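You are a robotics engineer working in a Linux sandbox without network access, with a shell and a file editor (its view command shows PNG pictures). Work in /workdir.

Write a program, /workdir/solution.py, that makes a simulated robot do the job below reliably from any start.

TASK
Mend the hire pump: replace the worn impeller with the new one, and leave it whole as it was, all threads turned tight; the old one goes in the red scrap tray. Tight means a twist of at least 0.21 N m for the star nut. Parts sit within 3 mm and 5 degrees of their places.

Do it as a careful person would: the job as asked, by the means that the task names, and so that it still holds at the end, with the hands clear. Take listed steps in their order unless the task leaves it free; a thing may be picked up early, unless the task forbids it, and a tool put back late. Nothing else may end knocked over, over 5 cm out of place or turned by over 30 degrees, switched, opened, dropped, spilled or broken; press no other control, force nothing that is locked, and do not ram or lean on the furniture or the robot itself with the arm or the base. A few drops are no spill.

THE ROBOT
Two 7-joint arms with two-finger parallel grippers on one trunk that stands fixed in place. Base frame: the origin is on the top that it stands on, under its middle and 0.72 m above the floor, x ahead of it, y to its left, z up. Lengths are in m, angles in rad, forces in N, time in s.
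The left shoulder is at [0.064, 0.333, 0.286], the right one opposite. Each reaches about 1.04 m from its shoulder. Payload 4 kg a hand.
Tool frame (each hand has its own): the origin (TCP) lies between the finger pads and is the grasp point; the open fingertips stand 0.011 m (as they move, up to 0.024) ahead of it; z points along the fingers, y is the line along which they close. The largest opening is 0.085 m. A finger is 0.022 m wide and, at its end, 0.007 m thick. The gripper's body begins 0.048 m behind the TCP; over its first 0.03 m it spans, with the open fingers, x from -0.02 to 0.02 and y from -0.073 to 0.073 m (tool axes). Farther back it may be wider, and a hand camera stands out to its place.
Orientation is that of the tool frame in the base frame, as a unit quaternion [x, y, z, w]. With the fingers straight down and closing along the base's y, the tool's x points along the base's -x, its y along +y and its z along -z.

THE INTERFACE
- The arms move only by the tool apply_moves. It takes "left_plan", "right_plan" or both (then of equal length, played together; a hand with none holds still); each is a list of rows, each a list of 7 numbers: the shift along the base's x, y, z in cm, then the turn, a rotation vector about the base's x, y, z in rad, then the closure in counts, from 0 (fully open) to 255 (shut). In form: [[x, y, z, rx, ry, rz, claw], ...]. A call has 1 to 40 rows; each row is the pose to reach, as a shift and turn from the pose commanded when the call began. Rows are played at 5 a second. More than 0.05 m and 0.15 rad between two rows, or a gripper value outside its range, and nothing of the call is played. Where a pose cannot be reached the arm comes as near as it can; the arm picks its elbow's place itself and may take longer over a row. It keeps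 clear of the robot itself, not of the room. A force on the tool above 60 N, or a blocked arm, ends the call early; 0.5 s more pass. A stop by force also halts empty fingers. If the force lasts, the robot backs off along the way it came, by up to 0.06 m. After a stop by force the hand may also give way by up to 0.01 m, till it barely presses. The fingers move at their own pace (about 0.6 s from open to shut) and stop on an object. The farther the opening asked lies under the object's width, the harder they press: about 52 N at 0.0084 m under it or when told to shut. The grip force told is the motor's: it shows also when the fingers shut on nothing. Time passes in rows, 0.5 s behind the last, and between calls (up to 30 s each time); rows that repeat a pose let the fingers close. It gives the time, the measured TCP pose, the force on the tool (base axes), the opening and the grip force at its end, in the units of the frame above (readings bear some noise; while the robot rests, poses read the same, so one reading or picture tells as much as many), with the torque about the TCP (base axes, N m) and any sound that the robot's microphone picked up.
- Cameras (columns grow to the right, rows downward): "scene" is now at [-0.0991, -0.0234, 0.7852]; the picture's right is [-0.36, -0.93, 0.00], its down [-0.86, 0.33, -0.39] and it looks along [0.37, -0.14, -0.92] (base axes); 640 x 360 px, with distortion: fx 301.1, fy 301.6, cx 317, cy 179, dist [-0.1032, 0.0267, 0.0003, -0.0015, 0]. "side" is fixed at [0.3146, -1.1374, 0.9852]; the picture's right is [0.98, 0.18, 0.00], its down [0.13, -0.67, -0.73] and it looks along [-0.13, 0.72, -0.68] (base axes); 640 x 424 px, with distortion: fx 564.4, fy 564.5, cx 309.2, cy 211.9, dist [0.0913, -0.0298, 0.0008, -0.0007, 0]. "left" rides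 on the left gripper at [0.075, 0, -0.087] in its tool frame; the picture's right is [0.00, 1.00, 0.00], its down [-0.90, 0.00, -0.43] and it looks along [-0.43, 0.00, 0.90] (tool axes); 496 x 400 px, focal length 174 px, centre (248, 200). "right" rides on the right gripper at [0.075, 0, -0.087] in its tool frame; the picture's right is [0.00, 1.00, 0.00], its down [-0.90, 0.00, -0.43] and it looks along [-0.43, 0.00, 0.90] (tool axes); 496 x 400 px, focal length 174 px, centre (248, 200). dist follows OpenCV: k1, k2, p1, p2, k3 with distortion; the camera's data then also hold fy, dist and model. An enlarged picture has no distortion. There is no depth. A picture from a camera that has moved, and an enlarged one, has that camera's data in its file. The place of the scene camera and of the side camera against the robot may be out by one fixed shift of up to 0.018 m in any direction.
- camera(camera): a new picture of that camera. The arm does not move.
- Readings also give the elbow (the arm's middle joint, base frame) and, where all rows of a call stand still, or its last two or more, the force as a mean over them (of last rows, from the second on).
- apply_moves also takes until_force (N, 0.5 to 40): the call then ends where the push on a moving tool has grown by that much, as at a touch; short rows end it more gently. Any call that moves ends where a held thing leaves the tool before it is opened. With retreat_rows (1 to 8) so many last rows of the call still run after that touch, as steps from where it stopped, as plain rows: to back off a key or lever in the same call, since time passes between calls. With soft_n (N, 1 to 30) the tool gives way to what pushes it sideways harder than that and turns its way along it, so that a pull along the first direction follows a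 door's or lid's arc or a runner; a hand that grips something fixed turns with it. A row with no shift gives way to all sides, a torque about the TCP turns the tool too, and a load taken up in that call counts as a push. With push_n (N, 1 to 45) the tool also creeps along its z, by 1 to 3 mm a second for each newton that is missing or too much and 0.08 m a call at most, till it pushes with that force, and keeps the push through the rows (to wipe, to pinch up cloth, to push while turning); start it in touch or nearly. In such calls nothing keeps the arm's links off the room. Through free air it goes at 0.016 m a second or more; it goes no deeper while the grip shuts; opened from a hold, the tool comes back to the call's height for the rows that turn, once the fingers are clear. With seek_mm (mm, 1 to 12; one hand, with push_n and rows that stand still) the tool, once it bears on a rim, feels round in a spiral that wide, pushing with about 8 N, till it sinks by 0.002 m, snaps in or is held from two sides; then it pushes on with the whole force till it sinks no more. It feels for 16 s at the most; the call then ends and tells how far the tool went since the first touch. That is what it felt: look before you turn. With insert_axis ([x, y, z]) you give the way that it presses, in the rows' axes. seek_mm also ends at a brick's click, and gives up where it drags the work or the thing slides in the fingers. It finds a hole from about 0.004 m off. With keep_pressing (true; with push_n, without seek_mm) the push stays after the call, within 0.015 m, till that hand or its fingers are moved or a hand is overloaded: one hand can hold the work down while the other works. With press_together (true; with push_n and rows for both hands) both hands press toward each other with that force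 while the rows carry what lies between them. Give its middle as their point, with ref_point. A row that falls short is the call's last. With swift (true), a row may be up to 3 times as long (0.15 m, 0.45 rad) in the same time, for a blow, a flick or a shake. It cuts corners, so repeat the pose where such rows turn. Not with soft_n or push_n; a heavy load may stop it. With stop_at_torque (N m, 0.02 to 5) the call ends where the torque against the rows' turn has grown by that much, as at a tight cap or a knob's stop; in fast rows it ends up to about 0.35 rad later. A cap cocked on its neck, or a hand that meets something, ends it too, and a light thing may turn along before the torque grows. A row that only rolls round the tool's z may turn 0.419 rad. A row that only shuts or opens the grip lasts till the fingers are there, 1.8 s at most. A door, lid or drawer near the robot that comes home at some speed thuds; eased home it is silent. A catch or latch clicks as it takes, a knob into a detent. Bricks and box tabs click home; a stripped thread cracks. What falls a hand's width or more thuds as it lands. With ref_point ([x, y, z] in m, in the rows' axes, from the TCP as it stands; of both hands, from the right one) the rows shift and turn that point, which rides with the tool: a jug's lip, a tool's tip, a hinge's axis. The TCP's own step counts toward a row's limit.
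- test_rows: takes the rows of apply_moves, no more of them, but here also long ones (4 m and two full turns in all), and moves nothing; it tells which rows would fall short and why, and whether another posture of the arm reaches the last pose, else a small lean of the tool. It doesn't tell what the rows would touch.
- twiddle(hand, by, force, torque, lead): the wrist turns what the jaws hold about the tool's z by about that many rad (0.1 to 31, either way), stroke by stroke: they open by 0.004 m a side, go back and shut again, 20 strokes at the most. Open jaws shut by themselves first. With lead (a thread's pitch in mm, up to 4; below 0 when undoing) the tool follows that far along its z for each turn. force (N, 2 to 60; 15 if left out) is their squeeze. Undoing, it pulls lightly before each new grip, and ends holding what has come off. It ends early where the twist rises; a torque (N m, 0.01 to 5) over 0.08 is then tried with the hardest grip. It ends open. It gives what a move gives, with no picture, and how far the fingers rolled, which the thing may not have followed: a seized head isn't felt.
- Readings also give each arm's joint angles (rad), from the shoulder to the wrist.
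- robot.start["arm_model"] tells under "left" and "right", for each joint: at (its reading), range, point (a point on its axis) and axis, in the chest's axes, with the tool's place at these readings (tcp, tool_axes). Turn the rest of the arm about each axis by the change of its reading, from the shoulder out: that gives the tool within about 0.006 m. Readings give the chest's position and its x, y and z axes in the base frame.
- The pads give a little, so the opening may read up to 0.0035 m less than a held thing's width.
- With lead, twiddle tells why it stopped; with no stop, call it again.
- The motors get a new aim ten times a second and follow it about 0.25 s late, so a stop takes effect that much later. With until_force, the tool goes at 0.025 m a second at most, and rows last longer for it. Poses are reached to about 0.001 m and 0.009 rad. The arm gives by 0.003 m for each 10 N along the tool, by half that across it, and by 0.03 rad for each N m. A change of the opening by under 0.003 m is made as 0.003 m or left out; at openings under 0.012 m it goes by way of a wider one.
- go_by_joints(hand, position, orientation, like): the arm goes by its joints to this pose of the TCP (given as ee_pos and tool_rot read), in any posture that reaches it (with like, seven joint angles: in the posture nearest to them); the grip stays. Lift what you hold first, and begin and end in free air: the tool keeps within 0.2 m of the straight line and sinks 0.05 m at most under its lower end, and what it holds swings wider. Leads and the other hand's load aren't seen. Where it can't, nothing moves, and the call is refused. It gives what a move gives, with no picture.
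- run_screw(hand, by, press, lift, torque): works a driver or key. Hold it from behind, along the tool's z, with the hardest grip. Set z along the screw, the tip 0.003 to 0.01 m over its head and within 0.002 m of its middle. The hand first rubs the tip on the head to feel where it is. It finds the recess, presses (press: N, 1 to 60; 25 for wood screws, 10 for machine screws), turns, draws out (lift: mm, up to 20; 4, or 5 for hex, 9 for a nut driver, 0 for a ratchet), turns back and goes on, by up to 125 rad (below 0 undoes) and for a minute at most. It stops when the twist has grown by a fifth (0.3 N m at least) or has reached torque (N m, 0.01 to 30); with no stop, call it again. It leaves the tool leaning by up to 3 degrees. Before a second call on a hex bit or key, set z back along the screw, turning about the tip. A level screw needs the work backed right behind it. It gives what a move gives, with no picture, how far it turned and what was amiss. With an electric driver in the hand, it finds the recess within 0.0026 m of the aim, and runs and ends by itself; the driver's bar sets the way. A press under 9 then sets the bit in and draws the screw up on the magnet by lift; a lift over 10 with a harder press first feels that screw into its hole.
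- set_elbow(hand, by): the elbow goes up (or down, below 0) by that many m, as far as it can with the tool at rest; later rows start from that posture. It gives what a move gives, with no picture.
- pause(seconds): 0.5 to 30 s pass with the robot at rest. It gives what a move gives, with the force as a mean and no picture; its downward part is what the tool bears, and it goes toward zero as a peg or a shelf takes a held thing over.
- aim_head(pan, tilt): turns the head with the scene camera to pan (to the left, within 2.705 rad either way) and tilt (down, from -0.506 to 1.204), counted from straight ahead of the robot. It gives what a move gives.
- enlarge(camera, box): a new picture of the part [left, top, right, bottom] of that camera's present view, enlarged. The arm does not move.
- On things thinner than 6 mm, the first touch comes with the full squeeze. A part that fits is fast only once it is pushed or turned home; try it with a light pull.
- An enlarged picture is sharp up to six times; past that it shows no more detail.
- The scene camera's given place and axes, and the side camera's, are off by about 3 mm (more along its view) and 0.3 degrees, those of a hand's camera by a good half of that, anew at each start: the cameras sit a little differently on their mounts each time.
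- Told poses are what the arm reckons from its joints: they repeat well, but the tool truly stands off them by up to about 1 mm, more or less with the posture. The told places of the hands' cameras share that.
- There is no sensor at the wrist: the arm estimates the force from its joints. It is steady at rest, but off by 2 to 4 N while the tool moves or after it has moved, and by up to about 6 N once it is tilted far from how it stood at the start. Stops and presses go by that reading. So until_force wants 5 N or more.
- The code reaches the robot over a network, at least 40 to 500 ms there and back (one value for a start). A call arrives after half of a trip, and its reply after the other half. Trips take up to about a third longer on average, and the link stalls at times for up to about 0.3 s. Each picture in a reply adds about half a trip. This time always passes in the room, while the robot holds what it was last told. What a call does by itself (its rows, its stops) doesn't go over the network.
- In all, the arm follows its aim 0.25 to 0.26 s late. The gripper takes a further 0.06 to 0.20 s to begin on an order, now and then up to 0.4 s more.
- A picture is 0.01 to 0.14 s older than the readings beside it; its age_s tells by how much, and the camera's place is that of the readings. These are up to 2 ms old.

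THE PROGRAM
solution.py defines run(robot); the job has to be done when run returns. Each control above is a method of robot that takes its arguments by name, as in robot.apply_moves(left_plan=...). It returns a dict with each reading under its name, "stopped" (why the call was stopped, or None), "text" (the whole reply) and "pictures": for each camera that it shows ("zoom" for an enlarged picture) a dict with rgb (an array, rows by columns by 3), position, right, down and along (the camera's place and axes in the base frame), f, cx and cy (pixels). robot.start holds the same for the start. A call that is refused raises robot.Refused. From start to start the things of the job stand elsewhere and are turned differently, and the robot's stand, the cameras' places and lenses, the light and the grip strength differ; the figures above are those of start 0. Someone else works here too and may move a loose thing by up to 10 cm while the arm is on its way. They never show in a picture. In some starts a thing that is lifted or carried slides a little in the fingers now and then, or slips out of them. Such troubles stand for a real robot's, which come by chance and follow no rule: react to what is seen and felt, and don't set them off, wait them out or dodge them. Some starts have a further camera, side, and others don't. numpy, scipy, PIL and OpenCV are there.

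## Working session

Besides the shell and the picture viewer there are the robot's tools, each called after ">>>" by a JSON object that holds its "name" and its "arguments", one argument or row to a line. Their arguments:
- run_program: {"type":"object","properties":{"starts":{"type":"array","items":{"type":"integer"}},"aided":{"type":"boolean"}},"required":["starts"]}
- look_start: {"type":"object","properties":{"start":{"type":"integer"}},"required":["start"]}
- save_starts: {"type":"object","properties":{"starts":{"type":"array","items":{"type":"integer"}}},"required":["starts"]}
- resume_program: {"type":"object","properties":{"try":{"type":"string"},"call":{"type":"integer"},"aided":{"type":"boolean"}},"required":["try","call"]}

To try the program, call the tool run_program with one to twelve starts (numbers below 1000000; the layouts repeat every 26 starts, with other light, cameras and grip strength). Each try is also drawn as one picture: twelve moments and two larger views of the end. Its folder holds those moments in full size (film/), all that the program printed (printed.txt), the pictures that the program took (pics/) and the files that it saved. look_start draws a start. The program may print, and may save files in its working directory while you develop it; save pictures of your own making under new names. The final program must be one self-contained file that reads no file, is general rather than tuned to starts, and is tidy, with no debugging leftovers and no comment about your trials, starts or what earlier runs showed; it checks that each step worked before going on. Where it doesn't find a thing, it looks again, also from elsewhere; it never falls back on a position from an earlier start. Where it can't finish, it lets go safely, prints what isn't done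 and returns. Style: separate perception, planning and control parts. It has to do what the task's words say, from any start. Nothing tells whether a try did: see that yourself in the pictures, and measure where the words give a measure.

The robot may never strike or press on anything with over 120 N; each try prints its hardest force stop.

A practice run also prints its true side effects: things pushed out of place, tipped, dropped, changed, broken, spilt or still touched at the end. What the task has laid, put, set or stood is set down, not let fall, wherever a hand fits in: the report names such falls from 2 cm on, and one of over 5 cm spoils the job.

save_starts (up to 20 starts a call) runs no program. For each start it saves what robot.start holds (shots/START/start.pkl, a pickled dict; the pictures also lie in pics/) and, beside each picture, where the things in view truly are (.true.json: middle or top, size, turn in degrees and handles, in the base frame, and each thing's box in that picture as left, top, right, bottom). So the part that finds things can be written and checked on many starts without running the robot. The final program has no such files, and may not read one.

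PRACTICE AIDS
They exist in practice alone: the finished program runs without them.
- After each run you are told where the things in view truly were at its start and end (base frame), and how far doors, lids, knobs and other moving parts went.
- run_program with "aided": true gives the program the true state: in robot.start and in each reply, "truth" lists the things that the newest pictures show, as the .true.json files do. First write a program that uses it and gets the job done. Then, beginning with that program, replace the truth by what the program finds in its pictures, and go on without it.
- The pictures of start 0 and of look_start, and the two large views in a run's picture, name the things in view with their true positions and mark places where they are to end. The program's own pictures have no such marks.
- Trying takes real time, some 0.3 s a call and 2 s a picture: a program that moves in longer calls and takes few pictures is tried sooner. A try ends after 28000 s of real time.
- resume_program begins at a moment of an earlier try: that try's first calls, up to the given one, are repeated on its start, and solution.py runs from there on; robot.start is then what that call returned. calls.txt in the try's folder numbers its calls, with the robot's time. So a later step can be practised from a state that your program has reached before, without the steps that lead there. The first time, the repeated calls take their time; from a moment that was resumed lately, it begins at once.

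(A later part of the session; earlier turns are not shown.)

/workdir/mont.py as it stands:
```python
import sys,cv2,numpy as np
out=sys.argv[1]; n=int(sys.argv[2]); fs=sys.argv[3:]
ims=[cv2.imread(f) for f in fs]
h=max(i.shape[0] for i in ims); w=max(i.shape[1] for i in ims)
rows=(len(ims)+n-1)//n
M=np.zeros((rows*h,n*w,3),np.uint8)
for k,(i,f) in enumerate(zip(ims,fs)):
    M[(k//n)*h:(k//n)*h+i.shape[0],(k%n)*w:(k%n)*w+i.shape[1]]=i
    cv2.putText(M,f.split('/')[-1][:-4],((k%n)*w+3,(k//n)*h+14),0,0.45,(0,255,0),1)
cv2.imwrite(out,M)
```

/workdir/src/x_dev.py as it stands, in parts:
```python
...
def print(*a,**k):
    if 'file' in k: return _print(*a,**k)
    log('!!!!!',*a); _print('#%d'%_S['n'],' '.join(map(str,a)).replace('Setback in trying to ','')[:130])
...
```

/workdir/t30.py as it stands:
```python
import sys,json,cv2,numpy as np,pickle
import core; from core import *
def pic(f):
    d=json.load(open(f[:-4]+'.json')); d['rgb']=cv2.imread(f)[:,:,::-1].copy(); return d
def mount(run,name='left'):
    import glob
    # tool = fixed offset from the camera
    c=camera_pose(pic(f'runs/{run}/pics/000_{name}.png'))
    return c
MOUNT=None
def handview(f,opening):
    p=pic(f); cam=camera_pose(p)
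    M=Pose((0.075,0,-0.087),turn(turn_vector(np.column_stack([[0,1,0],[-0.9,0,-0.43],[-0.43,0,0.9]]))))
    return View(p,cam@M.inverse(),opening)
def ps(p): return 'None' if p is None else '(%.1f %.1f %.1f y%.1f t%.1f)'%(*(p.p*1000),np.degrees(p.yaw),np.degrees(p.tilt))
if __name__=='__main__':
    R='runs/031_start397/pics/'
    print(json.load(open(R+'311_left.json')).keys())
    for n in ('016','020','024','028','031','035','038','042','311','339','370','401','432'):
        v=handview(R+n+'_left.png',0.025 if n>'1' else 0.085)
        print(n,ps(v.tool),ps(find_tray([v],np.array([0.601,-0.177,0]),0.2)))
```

>>> {"name": "run_program", "arguments": {
  "starts": [2002,2003,2004,2005,2006,2007,2008,2009,2010,2011,2012,2013]
}}

```text
start 2002: the program ran to its end; ended at 917 s after 634 calls; force stops 0; side effects: none; picture: runs/037_start2002/film.png
truly, at the start (base frame, m): wear plate middle [0.19, -0.2, 0.146], turned 90.0 degrees; strainer middle [0.19, -0.2, 0.163], turned 90.0 degrees; new impeller middle [0.144, 0.054, 0.018], turned 106.0 degrees; star nut middle [0.19, -0.278, 0.155], turned 90.0 degrees; star nut middle [0.19, -0.122, 0.155], turned 90.0 degrees; scrap top [0.2, -0.45, 0.004], turned 90.0 degrees
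truly, at the end (base frame, m): wear plate middle [0.191, -0.2, 0.146], turned 90.0 degrees; strainer middle [0.191, -0.199, 0.163], turned 90.0 degrees; new impeller middle [0.19, -0.2, 0.132], turned 16.0 degrees; star nut middle [0.19, -0.278, 0.155], turned 150.0 degrees; star nut middle [0.19, -0.122, 0.155], turned 166.0 degrees; worn impeller middle [0.202, -0.434, 0.022], turned 90.0 degrees; scrap top [0.2, -0.45, 0.004], turned 90.0 degrees
The pump has its new impeller and is whole and tight; the worn one lies in the scrap tray.

start 2003: the program ran to its end; ended at 1225 s after 701 calls; force stops 0; side effects: none; picture: runs/037_start2003/film.png
truly, at the start (base frame, m): wear plate middle [0.19, -0.2, 0.146], turned 90.0 degrees; strainer middle [0.19, -0.2, 0.163], turned 90.0 degrees; new impeller middle [0.155, 0.025, 0.018], turned -147.0 degrees; star nut middle [0.19, -0.278, 0.155], turned 90.0 degrees; star nut middle [0.19, -0.122, 0.155], turned 90.0 degrees; scrap top [0.2, -0.45, 0.004], turned 90.0 degrees; red scrap tray middle [0.2, -0.45, 0.015], turned 90.0 degrees
truly, at the end (base frame, m): wear plate middle [0.19, -0.2, 0.146], turned 90.0 degrees; strainer middle [0.19, -0.199, 0.163], turned 90.0 degrees; new impeller middle [0.19, -0.2, 0.132], turned 149.0 degrees; star nut middle [0.19, -0.278, 0.155], turned 150.0 degrees; star nut middle [0.19, -0.122, 0.155], turned 164.0 degrees; worn impeller middle [0.199, -0.431, 0.022], turned 85.0 degrees; scrap top [0.2, -0.45, 0.004], turned 90.0 degrees
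Setback in trying to fit the new impeller: it slipped out of the fingers
Setback in trying to refit the wear plate: it slipped out of the fingers
The pump has its new impeller and is whole and tight; the worn one lies in the scrap tray.

start 2004: the program ran to its end; ended at 995 s after 644 calls; force stops 0; side effects: none; picture: runs/037_start2004/film.png
truly, at the start (base frame, m): wear plate middle [0.19, -0.2, 0.146], turned 90.0 degrees; strainer middle [0.19, -0.2, 0.163], turned 90.0 degrees; new impeller middle [0.148, 0.067, 0.018], turned -72.0 degrees; star nut middle [0.19, -0.278, 0.155], turned 90.0 degrees; star nut middle [0.19, -0.122, 0.155], turned 90.0 degrees; scrap top [0.2, -0.45, 0.004], turned 90.0 degrees
truly, at the end (base frame, m): wear plate middle [0.189, -0.201, 0.146], turned 90.0 degrees; strainer middle [0.19, -0.199, 0.163], turned 90.0 degrees; new impeller middle [0.19, -0.2, 0.132], turned -161.0 degrees; star nut middle [0.19, -0.278, 0.155], turned 148.0 degrees; star nut middle [0.19, -0.122, 0.155], turned 180.0 degrees; worn impeller middle [0.198, -0.433, 0.022], turned 90.0 degrees; scrap top [0.2, -0.45, 0.004], turned 90.0 degrees
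The pump has its new impeller and is whole and tight; the worn one lies in the scrap tray.

start 2005: the program ran to its end; ended at 1107 s after 611 calls; force stops 0; side effects: none; picture: runs/037_start2005/film.png
truly, at the start (base frame, m): wear plate middle [0.382, 0.028, 0.146], turned 135.0 degrees; strainer middle [0.382, 0.028, 0.163], turned 135.0 degrees; new impeller middle [0.204, 0.199, 0.018], turned 94.0 degrees; star nut middle [0.437, -0.027, 0.155], turned 135.0 degrees; star nut middle [0.327, 0.083, 0.155], turned 135.0 degrees; scrap top [0.566, -0.141, 0.004], turned 135.0 degrees; leaflet middle [0.261, -0.219, 0.133], turned 139.0 degrees; red scrap tray middle [0.566, -0.141, 0.015], turned 135.0 degrees
truly, at the end (base frame, m): wear plate middle [0.383, 0.028, 0.146], turned 135.0 degrees; strainer middle [0.383, 0.028, 0.163], turned 135.0 degrees; new impeller middle [0.382, 0.028, 0.132], turned 95.0 degrees; star nut middle [0.437, -0.027, 0.155], turned -137.0 degrees; star nut middle [0.327, 0.083, 0.155], turned -150.0 degrees; worn impeller middle [0.555, -0.13, 0.022], turned 135.0 degrees; scrap top [0.566, -0.142, 0.004], turned 135.0 degrees; electric cross screwdriver middle [-0.011, -0.874, 0.159], turned -45.0 degrees
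The pump has its new impeller and is whole and tight; the worn one lies in the scrap tray.

start 2006: the program ran to its end; ended at 942 s after 621 calls; force stops 0; side effects: none; picture: runs/037_start2006/film.png
truly, at the start (base frame, m): wear plate middle [0.19, -0.2, 0.146], turned 90.0 degrees; strainer middle [0.19, -0.2, 0.163], turned 90.0 degrees; new impeller middle [0.235, 0.097, 0.018], turned -10.0 degrees; star nut middle [0.19, -0.278, 0.155], turned 90.0 degrees; star nut middle [0.19, -0.122, 0.155], turned 90.0 degrees; scrap top [0.2, -0.45, 0.004], turned 90.0 degrees
truly, at the end (base frame, m): wear plate middle [0.191, -0.2, 0.146], turned 90.0 degrees; strainer middle [0.191, -0.201, 0.163], turned 90.0 degrees; new impeller middle [0.19, -0.2, 0.132], turned -25.0 degrees; star nut middle [0.19, -0.278, 0.155], turned 147.0 degrees; star nut middle [0.19, -0.122, 0.155], turned 166.0 degrees; worn impeller middle [0.199, -0.435, 0.022], turned 89.0 degrees; scrap top [0.2, -0.45, 0.004], turned 90.0 degrees
The pump has its new impeller and is whole and tight; the worn one lies in the scrap tray.

start 2007: the program ran to its end; ended at 951 s after 625 calls; force stops 0; side effects: none; picture: runs/037_start2007/film.png
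truly, at the start (base frame, m): wear plate middle [0.19, -0.2, 0.146], turned 90.0 degrees; strainer middle [0.19, -0.2, 0.163], turned 90.0 degrees; new impeller middle [0.179, 0.1, 0.018], turned 112.0 degrees; star nut middle [0.19, -0.278, 0.155], turned 90.0 degrees; star nut middle [0.19, -0.122, 0.155], turned 90.0 degrees; scrap top [0.2, -0.45, 0.004], turned 90.0 degrees
truly, at the end (base frame, m): wear plate middle [0.191, -0.199, 0.146], turned 90.0 degrees; strainer middle [0.19, -0.199, 0.163], turned 90.0 degrees; new impeller middle [0.19, -0.2, 0.132], turned 82.0 degrees; star nut middle [0.19, -0.278, 0.155], turned 150.0 degrees; star nut middle [0.19, -0.122, 0.155], turned 166.0 degrees; worn impeller middle [0.201, -0.435, 0.022], turned 90.0 degrees; scrap top [0.2, -0.45, 0.004], turned 90.0 degrees
The pump has its new impeller and is whole and tight; the worn one lies in the scrap tray.

start 2008: the program ran to its end; ended at 897 s after 540 calls; force stops 0; side effects: wj wear plate on the floor; picture: runs/037_start2008/film.png
truly, at the start (base frame, m): wear plate middle [0.19, -0.1, 0.146], turned 90.0 degrees; strainer middle [0.19, -0.1, 0.163], turned 90.0 degrees; new impeller middle [0.105, 0.181, 0.018], turned 21.0 degrees; star nut middle [0.19, -0.178, 0.155], turned 90.0 degrees; star nut middle [0.19, -0.022, 0.155], turned 90.0 degrees; scrap top [0.2, -0.35, 0.004], turned 90.0 degrees
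truly, at the end (base frame, m): wear plate middle [1.323, -0.584, -0.708], turned -69.0 degrees; strainer middle [0.261, 0.3, 0.024], turned 90.0 degrees; new impeller middle [0.19, -0.1, 0.132], turned -9.0 degrees; star nut middle [0.31, -0.231, 0.012], turned 177.0 degrees; star nut middle [0.039, -0.181, 0.012], turned 21.0 degrees; worn impeller middle [0.201, -0.334, 0.022], turned 105.0 degrees; scrap top [0.2, -0.35, 0.004], turned 90.0 degrees
Setback in trying to take off the wear plate: it slipped out of the fingers
Setback in trying to take off the wear plate: the wear plate is nowhere to be seen
Setback in trying to refit the wear plate: neither hand can move the wear plate
Setback in trying to refit the wear plate: neither hand can move the wear plate
Setback in trying to refit the wear plate: neither hand can move the wear plate
Setback in trying to refit the wear plate: neither hand can move the wear plate
Setback in trying to refit the wear plate: neither hand can move the wear plate
Setback in trying to refit the wear plate: neither hand can move the wear plate
Setback in trying to refit the wear plate: neither hand can move the wear plate
Setback in trying to refit the wear plate: neither hand can move the wear plate
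Not done: refit the wear plate; refit the strainer; screw a star nut tight; screw a star nut tight; take the hand away

start 2009: the program ran to its end; ended at 868 s after 598 calls; force stops 0; side effects: none; picture: runs/037_start2009/film.png
truly, at the start (base frame, m): wear plate middle [0.417, -0.007, 0.146], turned 135.0 degrees; strainer middle [0.417, -0.007, 0.163], turned 135.0 degrees; new impeller middle [0.305, 0.192, 0.018], turned -113.0 degrees; star nut middle [0.472, -0.062, 0.155], turned 135.0 degrees; star nut middle [0.362, 0.048, 0.155], turned 135.0 degrees; scrap top [0.601, -0.177, 0.004], turned 135.0 degrees; leaflet middle [0.288, -0.259, 0.133], turned 137.0 degrees; red scrap tray middle [0.601, -0.177, 0.015], turned 135.0 degrees
truly, at the end (base frame, m): wear plate middle [0.417, -0.008, 0.146], turned 135.0 degrees; strainer middle [0.417, -0.007, 0.163], turned 135.0 degrees; new impeller middle [0.417, -0.007, 0.132], turned -127.0 degrees; star nut middle [0.472, -0.062, 0.155], turned -134.0 degrees; star nut middle [0.362, 0.048, 0.155], turned -150.0 degrees; worn impeller middle [0.588, -0.165, 0.022], turned 135.0 degrees; scrap top [0.601, -0.177, 0.004], turned 135.0 degrees; electric cross screwdriver middle [0.024, -0.909, 0.159], turned -45.0 degrees; leaflet middle [-0.107, -0.531, 0.133], turned -45.0 degrees; way bar (green end pushed in: it drives in; red: o middle [0.021, -0.913, 0.108], slid to 0.005 (shut -0.005, open 0.005)
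truly, parts that move: way bar (green end pushed in: it drives in; red: o slides from -5 (shut) to 5 (open) mm: 5 at the start, 5 to 5 on the way, 5 at the end
The pump has its new impeller and is whole and tight; the worn one lies in the scrap tray.

start 2010: the program ran to its end; ended at 1072 s after 636 calls; force stops 0; side effects: none; picture: runs/037_start2010/film.png
truly, at the start (base frame, m): wear plate middle [0.417, -0.007, 0.146], turned 135.0 degrees; strainer middle [0.417, -0.007, 0.163], turned 135.0 degrees; new impeller middle [0.286, 0.159, 0.018], turned 90.0 degrees; star nut middle [0.472, -0.062, 0.155], turned 135.0 degrees; star nut middle [0.362, 0.048, 0.155], turned 135.0 degrees; scrap top [0.601, -0.177, 0.004], turned 135.0 degrees; leaflet middle [0.243, -0.185, 0.133], turned 147.0 degrees
truly, at the end (base frame, m): wear plate middle [0.416, -0.008, 0.146], turned 135.0 degrees; strainer middle [0.416, -0.008, 0.163], turned 135.0 degrees; new impeller middle [0.417, -0.007, 0.132], turned 45.0 degrees; star nut middle [0.472, -0.062, 0.155], turned -135.0 degrees; star nut middle [0.362, 0.048, 0.155], turned 106.0 degrees; worn impeller middle [0.588, -0.165, 0.022], turned -101.0 degrees; scrap top [0.601, -0.177, 0.004], turned 135.0 degrees; electric cross screwdriver middle [0.024, -0.909, 0.159], turned -45.0 degrees; leaflet middle [-0.107, -0.531, 0.133], turned -45.0 degrees; way bar (green end pushed in: it drives in; red: o middle [0.021, -0.913, 0.108], slid to 0.005 (shut -0.005, open 0.005)
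truly, parts that move: way bar (green end pushed in: it drives in; red: o slides from -5 (shut) to 5 (open) mm: 5 at the start, 5 to 5 on the way, 5 at the end
Setback in trying to put the worn impeller in the scrap tray: it slipped out of the fingers
The pump has its new impeller and is whole and tight; the worn one lies in the scrap tray.

start 2011: the program ran to its end; ended at 986 s after 688 calls; force stops 0; side effects: none; picture: runs/037_start2011/film.png
truly, at the start (base frame, m): wear plate middle [0.11, -0.1, 0.146], turned -90.0 degrees; strainer middle [0.11, -0.1, 0.163], turned -90.0 degrees; new impeller middle [0.257, -0.352, 0.018], turned -111.0 degrees; star nut middle [0.11, -0.022, 0.155], turned -90.0 degrees; star nut middle [0.11, -0.178, 0.155], turned -90.0 degrees; scrap top [0.1, 0.15, 0.004], turned -90.0 degrees; leaflet middle [0.462, -0.217, 0.133], turned -85.0 degrees
truly, at the end (base frame, m): wear plate middle [0.11, -0.099, 0.146], turned -90.0 degrees; strainer middle [0.109, -0.099, 0.163], turned -90.0 degrees; new impeller middle [0.11, -0.1, 0.132], turned -126.0 degrees; star nut middle [0.11, -0.022, 0.155], turned -79.0 degrees; star nut middle [0.11, -0.178, 0.155], turned -104.0 degrees; worn impeller middle [0.101, 0.132, 0.022], turned -45.0 degrees; scrap top [0.1, 0.15, 0.004], turned -90.0 degrees
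The pump has its new impeller and is whole and tight; the worn one lies in the scrap tray.

start 2012: the program ran to its end; ended at 1193 s after 702 calls; force stops 0; side effects: none; picture: runs/037_start2012/film.png
truly, at the start (base frame, m): wear plate middle [0.11, -0.1, 0.146], turned -90.0 degrees; strainer middle [0.11, -0.1, 0.163], turned -90.0 degrees; new impeller middle [0.215, -0.294, 0.018], turned 119.0 degrees; star nut middle [0.11, -0.022, 0.155], turned -90.0 degrees; star nut middle [0.11, -0.178, 0.155], turned -90.0 degrees; scrap top [0.1, 0.15, 0.004], turned -90.0 degrees; leaflet middle [0.503, -0.016, 0.133], turned -81.0 degrees
truly, at the end (base frame, m): wear plate middle [0.109, -0.101, 0.146], turned -90.0 degrees; strainer middle [0.109, -0.101, 0.163], turned -90.0 degrees; new impeller middle [0.11, -0.1, 0.132], turned 75.0 degrees; star nut middle [0.11, -0.022, 0.155], turned -65.0 degrees; star nut middle [0.11, -0.178, 0.155], turned -59.0 degrees; worn impeller middle [0.1, 0.129, 0.022], turned -60.0 degrees; scrap top [0.1, 0.15, 0.004], turned -90.0 degrees
The pump has its new impeller and is whole and tight; the worn one lies in the scrap tray.

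start 2013: the program ran to its end; ended at 891 s after 601 calls; force stops 0; side effects: none; picture: runs/037_start2013/film.png
truly, at the start (base frame, m): wear plate middle [0.417, -0.007, 0.146], turned 135.0 degrees; strainer middle [0.417, -0.007, 0.163], turned 135.0 degrees; new impeller middle [0.23, 0.19, 0.018], turned -107.0 degrees; star nut middle [0.472, -0.062, 0.155], turned 135.0 degrees; star nut middle [0.362, 0.048, 0.155], turned 135.0 degrees; scrap top [0.601, -0.177, 0.004], turned 135.0 degrees; leaflet middle [0.324, -0.271, 0.133], turned 151.0 degrees
truly, at the end (base frame, m): wear plate middle [0.417, -0.007, 0.146], turned 135.0 degrees; strainer middle [0.417, -0.006, 0.163], turned 135.0 degrees; new impeller middle [0.417, -0.007, 0.132], turned -122.0 degrees; star nut middle [0.472, -0.062, 0.155], turned -151.0 degrees; star nut middle [0.362, 0.048, 0.155], turned -134.0 degrees; worn impeller middle [0.589, -0.164, 0.022], turned 135.0 degrees; scrap top [0.601, -0.177, 0.004], turned 135.0 degrees; electric cross screwdriver middle [0.024, -0.909, 0.159], turned -45.0 degrees; leaflet middle [-0.107, -0.531, 0.133], turned -45.0 degrees; way bar (green end pushed in: it drives in; red: o middle [0.021, -0.913, 0.108], slid to 0.005 (shut -0.005, open 0.005)
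truly, parts that move: way bar (green end pushed in: it drives in; red: o slides from -5 (shut) to 5 (open) mm: 5 at the start, 5 to 5 on the way, 5 at the end
The pump has its new impeller and is whole and tight; the worn one lies in the scrap tray.
```

View /workdir/runs/037_start2008/film.png

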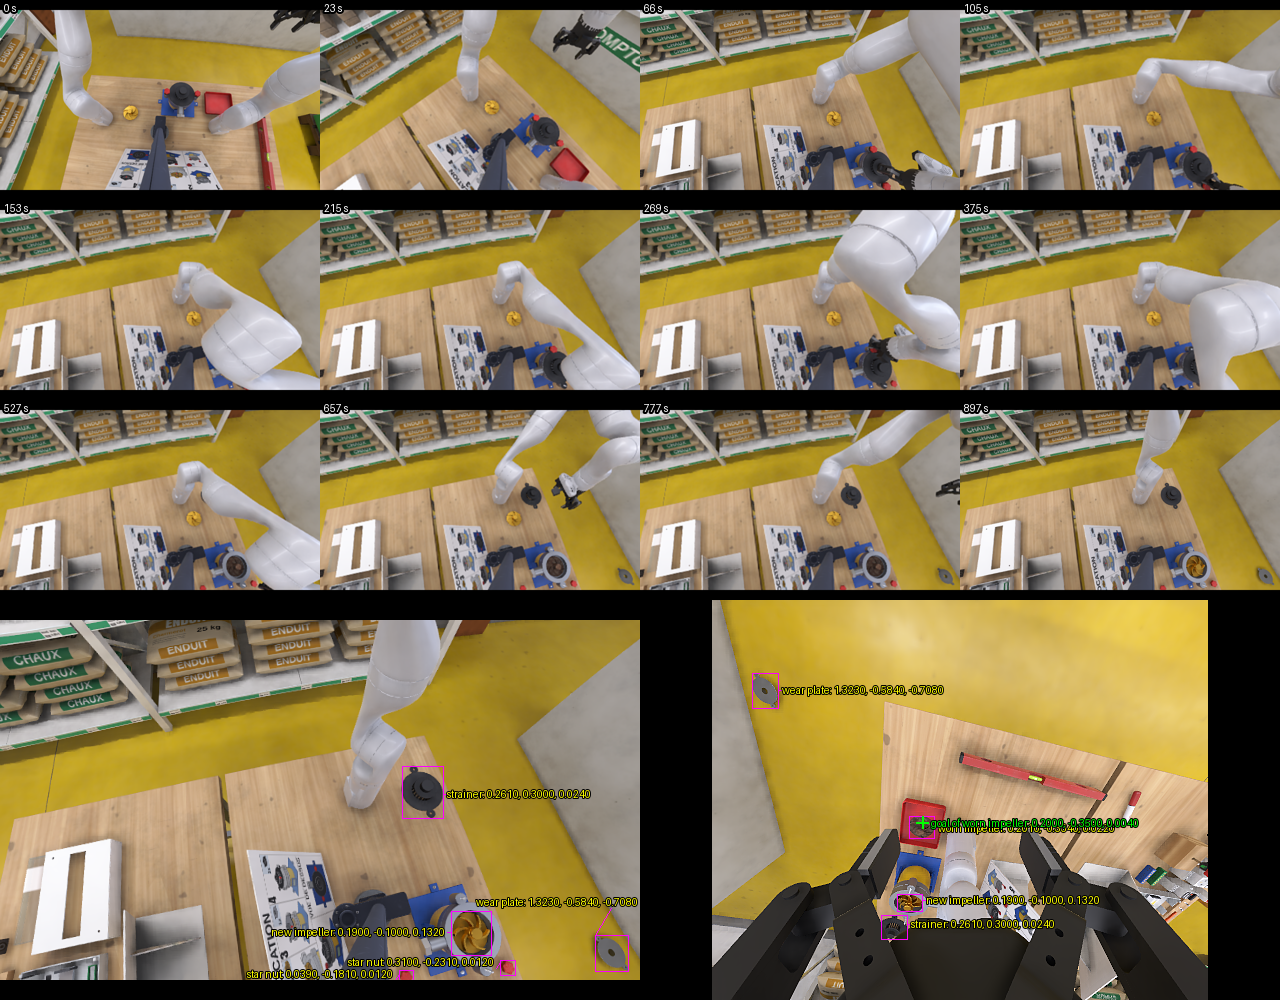

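```bash
cd /workdir && python3 - <<'E'
from t30 import *
import glob,os
for f in sorted(glob.glob('runs/037_start2008/pics/*.png')):
    n=os.path.basename(f)
    if 240<int(n[:3])<345 and 'scene' not in n: print(n,ps(handview(f,0.05).tool))
E
sed -n 235,275p runs/037_start2008/calls.txt | awk '{printf "%s %s %s | ", $1,$2,$4}'
```

```text
243_zoom.png (40.1 -180.9 63.8 y108.7 t179.8)
248_zoom.png (38.7 -181.3 88.9 y-1.3 t179.4)
266_zoom.png (263.1 298.5 94.9 y-179.1 t168.4)
271_zoom.png (263.5 299.4 118.7 y-179.6 t167.9)
288_left.png (237.8 20.9 299.5 y143.9 t179.7)
291_zoom.png (203.6 -40.8 283.6 y-131.3 t179.8)
294_zoom.png (233.1 148.0 283.9 y46.8 t179.6)
297_zoom.png (466.8 -90.2 284.0 y-116.4 t179.9)
301_zoom.png (281.2 188.2 219.9 y-76.5 t179.6)
307_zoom.png (356.7 -197.5 151.3 y-56.0 t179.9)
312_zoom.png (106.6 83.1 312.4 y106.7 t179.7)
316_zoom.png (465.8 461.6 220.3 y11.4 t179.9)
319_zoom.png (435.7 80.8 220.8 y153.6 t179.7)
322_zoom.png (50.8 569.0 313.5 y-34.6 t179.8)
326_left.png (237.3 21.3 299.8 y54.5 t179.8)
329_zoom.png (238.1 -166.8 312.5 y34.6 t179.8)
333_zoom.png (169.6 134.5 219.7 y-66.3 t179.9)
339_zoom.png (280.6 -239.5 150.0 y-11.3 t179.7)
344_zoom.png (89.1 -95.6 220.2 y104.6 t179.8)
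235 405.0 test_rows | 236 405.7 test_rows | 237 405.8 test_rows | 238 405.9 test_rows | 239 409.2 apply_moves | 240 410.7 apply_moves | 241 412.7 apply_moves | 242 414.4 apply_moves | 243 417.5 apply_moves | 244 417.9 test_rows | 245 419.4 apply_moves | 246 420.4 apply_moves | 247 421.8 apply_moves | 248 422.3 test_rows | 249 423.5 apply_moves | 250 423.6 camera | 251 424.0 test_rows | 252 426.2 apply_moves | 253 426.2 enlarge | 254 426.4 test_rows | 255 428.0 apply_moves | 256 428.1 enlarge | 257 428.2 test_rows | 258 431.9 apply_moves | 259 431.9 enlarge | 260 441.5 test_rows | 261 443.7 apply_moves | 262 443.8 enlarge | 263 444.0 test_rows | 264 444.8 apply_moves | 265 446.5 apply_moves | 266 448.7 apply_moves | 267 451.0 apply_moves | 268 451.1 enlarge | 269 451.3 test_rows | 270 453.8 apply_moves | 271 455.0 apply_moves | 272 456.6 apply_moves | 273 456.6 enlarge | 274 466.8 test_rows | 275 470.9 apply_moves | 
```

```bash
cd /workdir/runs/037_start2008/pics && python3 ../../../mont.py /tmp/m.png 3 288_left.png 291_zoom.png 294_zoom.png 297_zoom.png 326_left.png 322_zoom.png; cd /workdir; cat slips.py | head -30; python3 slips.py 2>&1 | tail -70 | cut -c1-150
```

```text
import glob,re,sys
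for f in sorted(glob.glob('runs/*/log.txt')):
    L=open(f).read().split('\n'); step=''
    for i,l in enumerate(L):
        if l.startswith('====='): step=l[6:].split(' real')[0]
        if 'held thing left' in l:
            m=re.search(r'#(\d+) \w t(\d+) (\d+)r (\[.*?\]) (\S+) .*-> (\[.*?\]) h\S+ (l\S+).* (w\S+).*row (\d+)',l)
            key=[k for k in('nut','strainer','wear plate','new impeller','worn') if k in step]
            aft=next((x.strip() for x in L[i:i+60] if x.startswith('      T') and key and key[0] in x and '0.155)' not in x),'')
            print(f.split('/')[1],step[:22],*(m.groups() if m else [l[:150]]),'|',aft[2:75])
021_start0 take off the star nut 205 361 2 [-0.1 0.1 -40.0] -0.00 [40.2 -120.0 63.8] l0.1 w0.0 2 | star nut (0.1, -0.086, 0.012) 156.0 180 [0.0, 0.024
021_start2 put the worn impeller  248 442 13 [0.0 0.0 36.0] 0.00 [190.5 -195.7 196.3] l17.3 w0.0 13 | worn impeller (0.19, -0.2, 0.133) 90.0 0 [0.115,
022_start0 fit the new impeller 385 548 12 [0.0 0.0 35.0] 0.00 [131.5 164.1 68.5] l17.3 w0.0 7 | new impeller (0.129, 0.168, 0.018) -8.0 0 [0.0, 0.036
022_start15 fit the new impeller 343 488 7 [0.0 0.0 190.0] 0.00 [211.5 -282.8 250.8] l0.2 w0.0 7 | new impeller (0.227, -0.284, 0.018) 50.0 0 [0.0, 0.
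022_start18 put the worn impeller  306 497 3 [0.0 0.0 60.0] 0.00 [109.7 -97.1 259.0] l11.4 w0.0 3 | worn impeller (0.11, -0.1, 0.133) -90.0 0 [0.115, 
022_start18 fit the new impeller 639 919 5 [120.8 41.2 0.2] 0.00 [327.6 -399.7 83.1] l17.1 w0.0 4 | new impeller (0.288, -0.419, 0.018) 149.0 0 [0.0, 
022_start7 fit the new impeller 378 563 3 [-59.1 -60.6 0.0] -0.26 [252.2 189.3 81.9] l5.7 w0.0 3 | new impeller (0.29, 0.23, 0.018) -121.0 0 [0.0, 0.0
022_start8 take off the strainer 224 437 11 [0.0 0.0 30.9] 0.00 [419.1 -4.7 230.2] l11.6 w11.2 11 | 
024_start0 screw a star nut tight 530 744 20 [150.3 -1.9 65.0] 2.58 [86.5 -120.7 184.2] l0.4 w0.0 7 | star nut (0.099, -0.279, 0.015) 101.0 90 [-0.004
024_start15 take off the strainer 266 401 2 [0.0 0.0 30.0] 0.00 [108.9 -99.6 257.8] l0.3 w1.6 2 | strainer (0.109, -0.1, 0.163) -90.0 0 [0.139, 0.187]
024_start7 fit the new impeller 295 475 5 [0.0 0.0 140.0] 0.00 [304.7 191.9 186.1] l0.0 w0.0 4 | new impeller (0.296, 0.203, 0.018) -119.0 0 [0.0, 0.0
024_start8 take off the wear plat 246 468 12 [-195.1 283.0 -24.9] -0.79 [326.2 132.6 222.2] l17.4 w29.6 6 | wear plate (0.37, 0.198, 0.015) -117.0 171
024_start8 fit the new impeller 303 556 5 [0.0 0.0 140.0] 0.00 [284.1 158.0 221.2] l0.3 w0.0 5 | new impeller (0.282, 0.162, 0.018) 90.0 0 [0.0, 0.036
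025_start9 take off the star nut 118 193 15 [389.0 155.6 0.1] -1.62 [470.3 153.6 64.2] l0.2 w0.0 10 | star nut (0.407, 0.129, 0.012) -72.0 0 [0.0, 0.0
026_start23 take off the star nut 253 427 14 [0.0 0.0 -41.0] 0.00 [402.5 179.7 63.1] l0.5 w0.0 1 | star nut (0.412, 0.18, 0.013) -96.0 50 [-0.009, 0.0
026_start23 screw 423 656 9 [0.0 0.0 250.0] 0.00 [518.3 197.1 309.4] l55.5 w0.0 9 | 
026_start23 screw 622 888 14 [0.0 0.0 -41.2] 0.00 [280.4 -1.8 67.0] l0.1 w0.0 1 | 
029_start13 refit the wear plate 420 632 14 [287.9 -130.8 34.6] 1.83 [409.1 -0.0 201.5] l11.5 w0.0 14 | wear plate (0.161, 0.102, 0.014) -47.0 175 [-0
029_start14 put the worn impeller  273 437 8 [171.2 -155.2 -16.0] -0.00 [574.6 -148.8 181.7] l5.6 w0.0 8 | worn impeller (0.641, -0.058, 0.018) -176.0
029_start14 fit the new impeller 332 498 7 [142.2 -147.3 0.1] -0.03 [417.9 -7.1 195.7] l0.2 w0.0 7 | new impeller (0.383, 0.023, 0.153) -142.0 146 [0.
029_start16 put the worn impeller  297 534 8 [171.2 -155.4 -16.2] -0.00 [567.1 -142.3 182.3] l5.6 w0.0 8 | worn impeller (0.577, -0.069, 0.04) -83.0 3
029_start16 put the worn impeller  334 588 9 [-173.3 148.2 75.2] -0.02 [455.1 -39.2 212.7] l25.9 w0.0 8 | worn impeller (0.418, -0.115, 0.028) -141.0 
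029_start19 put the worn impeller  267 470 8 [171.6 -155.2 -16.0] 0.00 [554.6 -131.9 183.4] l5.8 w0.0 7 | worn impeller (0.591, -0.032, 0.022) -6.0 14
029_start20 put the worn impeller  268 545 8 [171.2 -155.3 -15.6] -0.00 [550.7 -126.0 184.3] l5.5 w0.0 7 | worn impeller (0.452, -0.218, 0.019) 48.0 1
029_start21 put the worn impeller  268 553 8 [171.3 -155.3 -15.6] -0.00 [565.0 -140.5 182.0] l5.6 w0.0 8 | worn impeller (0.535, -0.088, 0.022) -149.0
029_start22 put the worn impeller  268 535 8 [171.3 -155.3 -16.0] 0.00 [553.5 -130.9 183.4] l5.7 w0.0 7 | worn impeller (1.503, -0.474, -0.678) 13.0 9
029_start23 take off the wear plat 285 481 13 [0.0 0.0 36.3] 0.00 [110.6 -100.4 184.0] l0.2 w0.0 7 | wear plate (0.11, -0.101, 0.146) -90.0 0 [0.134, 
029_start23 fit the new impeller 362 597 14 [-59.2 178.7 0.0] -1.80 [111.2 -103.8 197.8] l5.6 w0.0 14 | new impeller (0.379, -0.275, 0.018) -144.0 0 [
029_start24 put the worn impeller  269 455 8 [171.1 -155.2 -15.8] -0.00 [548.7 -126.3 184.4] l5.3 w0.0 7 | worn impeller (0.579, -0.076, 0.035) -121.0
029_start4 put the worn impeller  285 502 8 [13.4 -229.7 -16.5] -0.05 [200.1 -381.0 184.6] l17.3 w0.0 7 | worn impeller (0.241, -0.267, 0.038) 155.0 1
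029_start5 put the worn impeller  285 503 8 [13.4 -233.8 -16.5] -0.05 [198.5 -365.0 186.5] l16.9 w0.0 6 | worn impeller (0.33, -0.505, 0.018) -175.0 0
030_start16 take off the star nut 128 241 7 [128.2 41.2 -135.7] 0.18 [600.2 -19.9 93.5] l0.1 w0.0 7 | star nut (0.548, 0.048, 0.012) -158.0 180 [0.0, 
030_start16 refit the strainer 359 602 12 [0.0 0.0 35.0] 0.00 [91.2 166.5 79.5] l17.3 w0.0 7 | 
030_start16 screw a star nut tight 493 828 14 [0.0 0.0 -41.0] 0.00 [137.5 92.5 36.3] l33.6 w0.0 11 | star nut (0.177, 0.103, 0.012) 7.0 180 [0.0, 0.02
030_start19 take off the strainer 225 415 11 [0.0 0.0 30.6] 0.00 [420.1 -4.7 215.9] l17.3 w0.0 7 | strainer (0.121, 0.16, 0.059) 30.0 0 [0.035, 0.084]
030_start20 take off the wear plat 248 510 13 [0.0 0.0 36.4] 0.00 [417.8 -6.3 184.9] l0.1 w16.4 8 | wear plate (0.309, 0.19, 0.047) 90.0 0 [0.035, 0.0
030_start20 refit the wear plate 359 684 12 [0.0 0.0 35.0] 0.00 [310.6 190.6 62.1] l0.2 w25.9 11 | wear plate (0.418, -0.006, 0.181) -45.0 0 [0.169, 0
030_start24 screw a star nut tight 505 766 8 [-146.3 -68.9 0.0] 0.96 [202.6 102.3 64.1] l0.1 w0.0 8 | star nut (0.223, 0.073, 0.015) -176.0 90 [-0.005
036_start500 put the worn impeller  275 530 19 [0.0 0.0 55.8] 0.00 [188.9 -100.3 216.3] l0.3 w0.0 19 | worn impeller (0.181, -0.1, 0.156) 88.0 5 [0.13
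```

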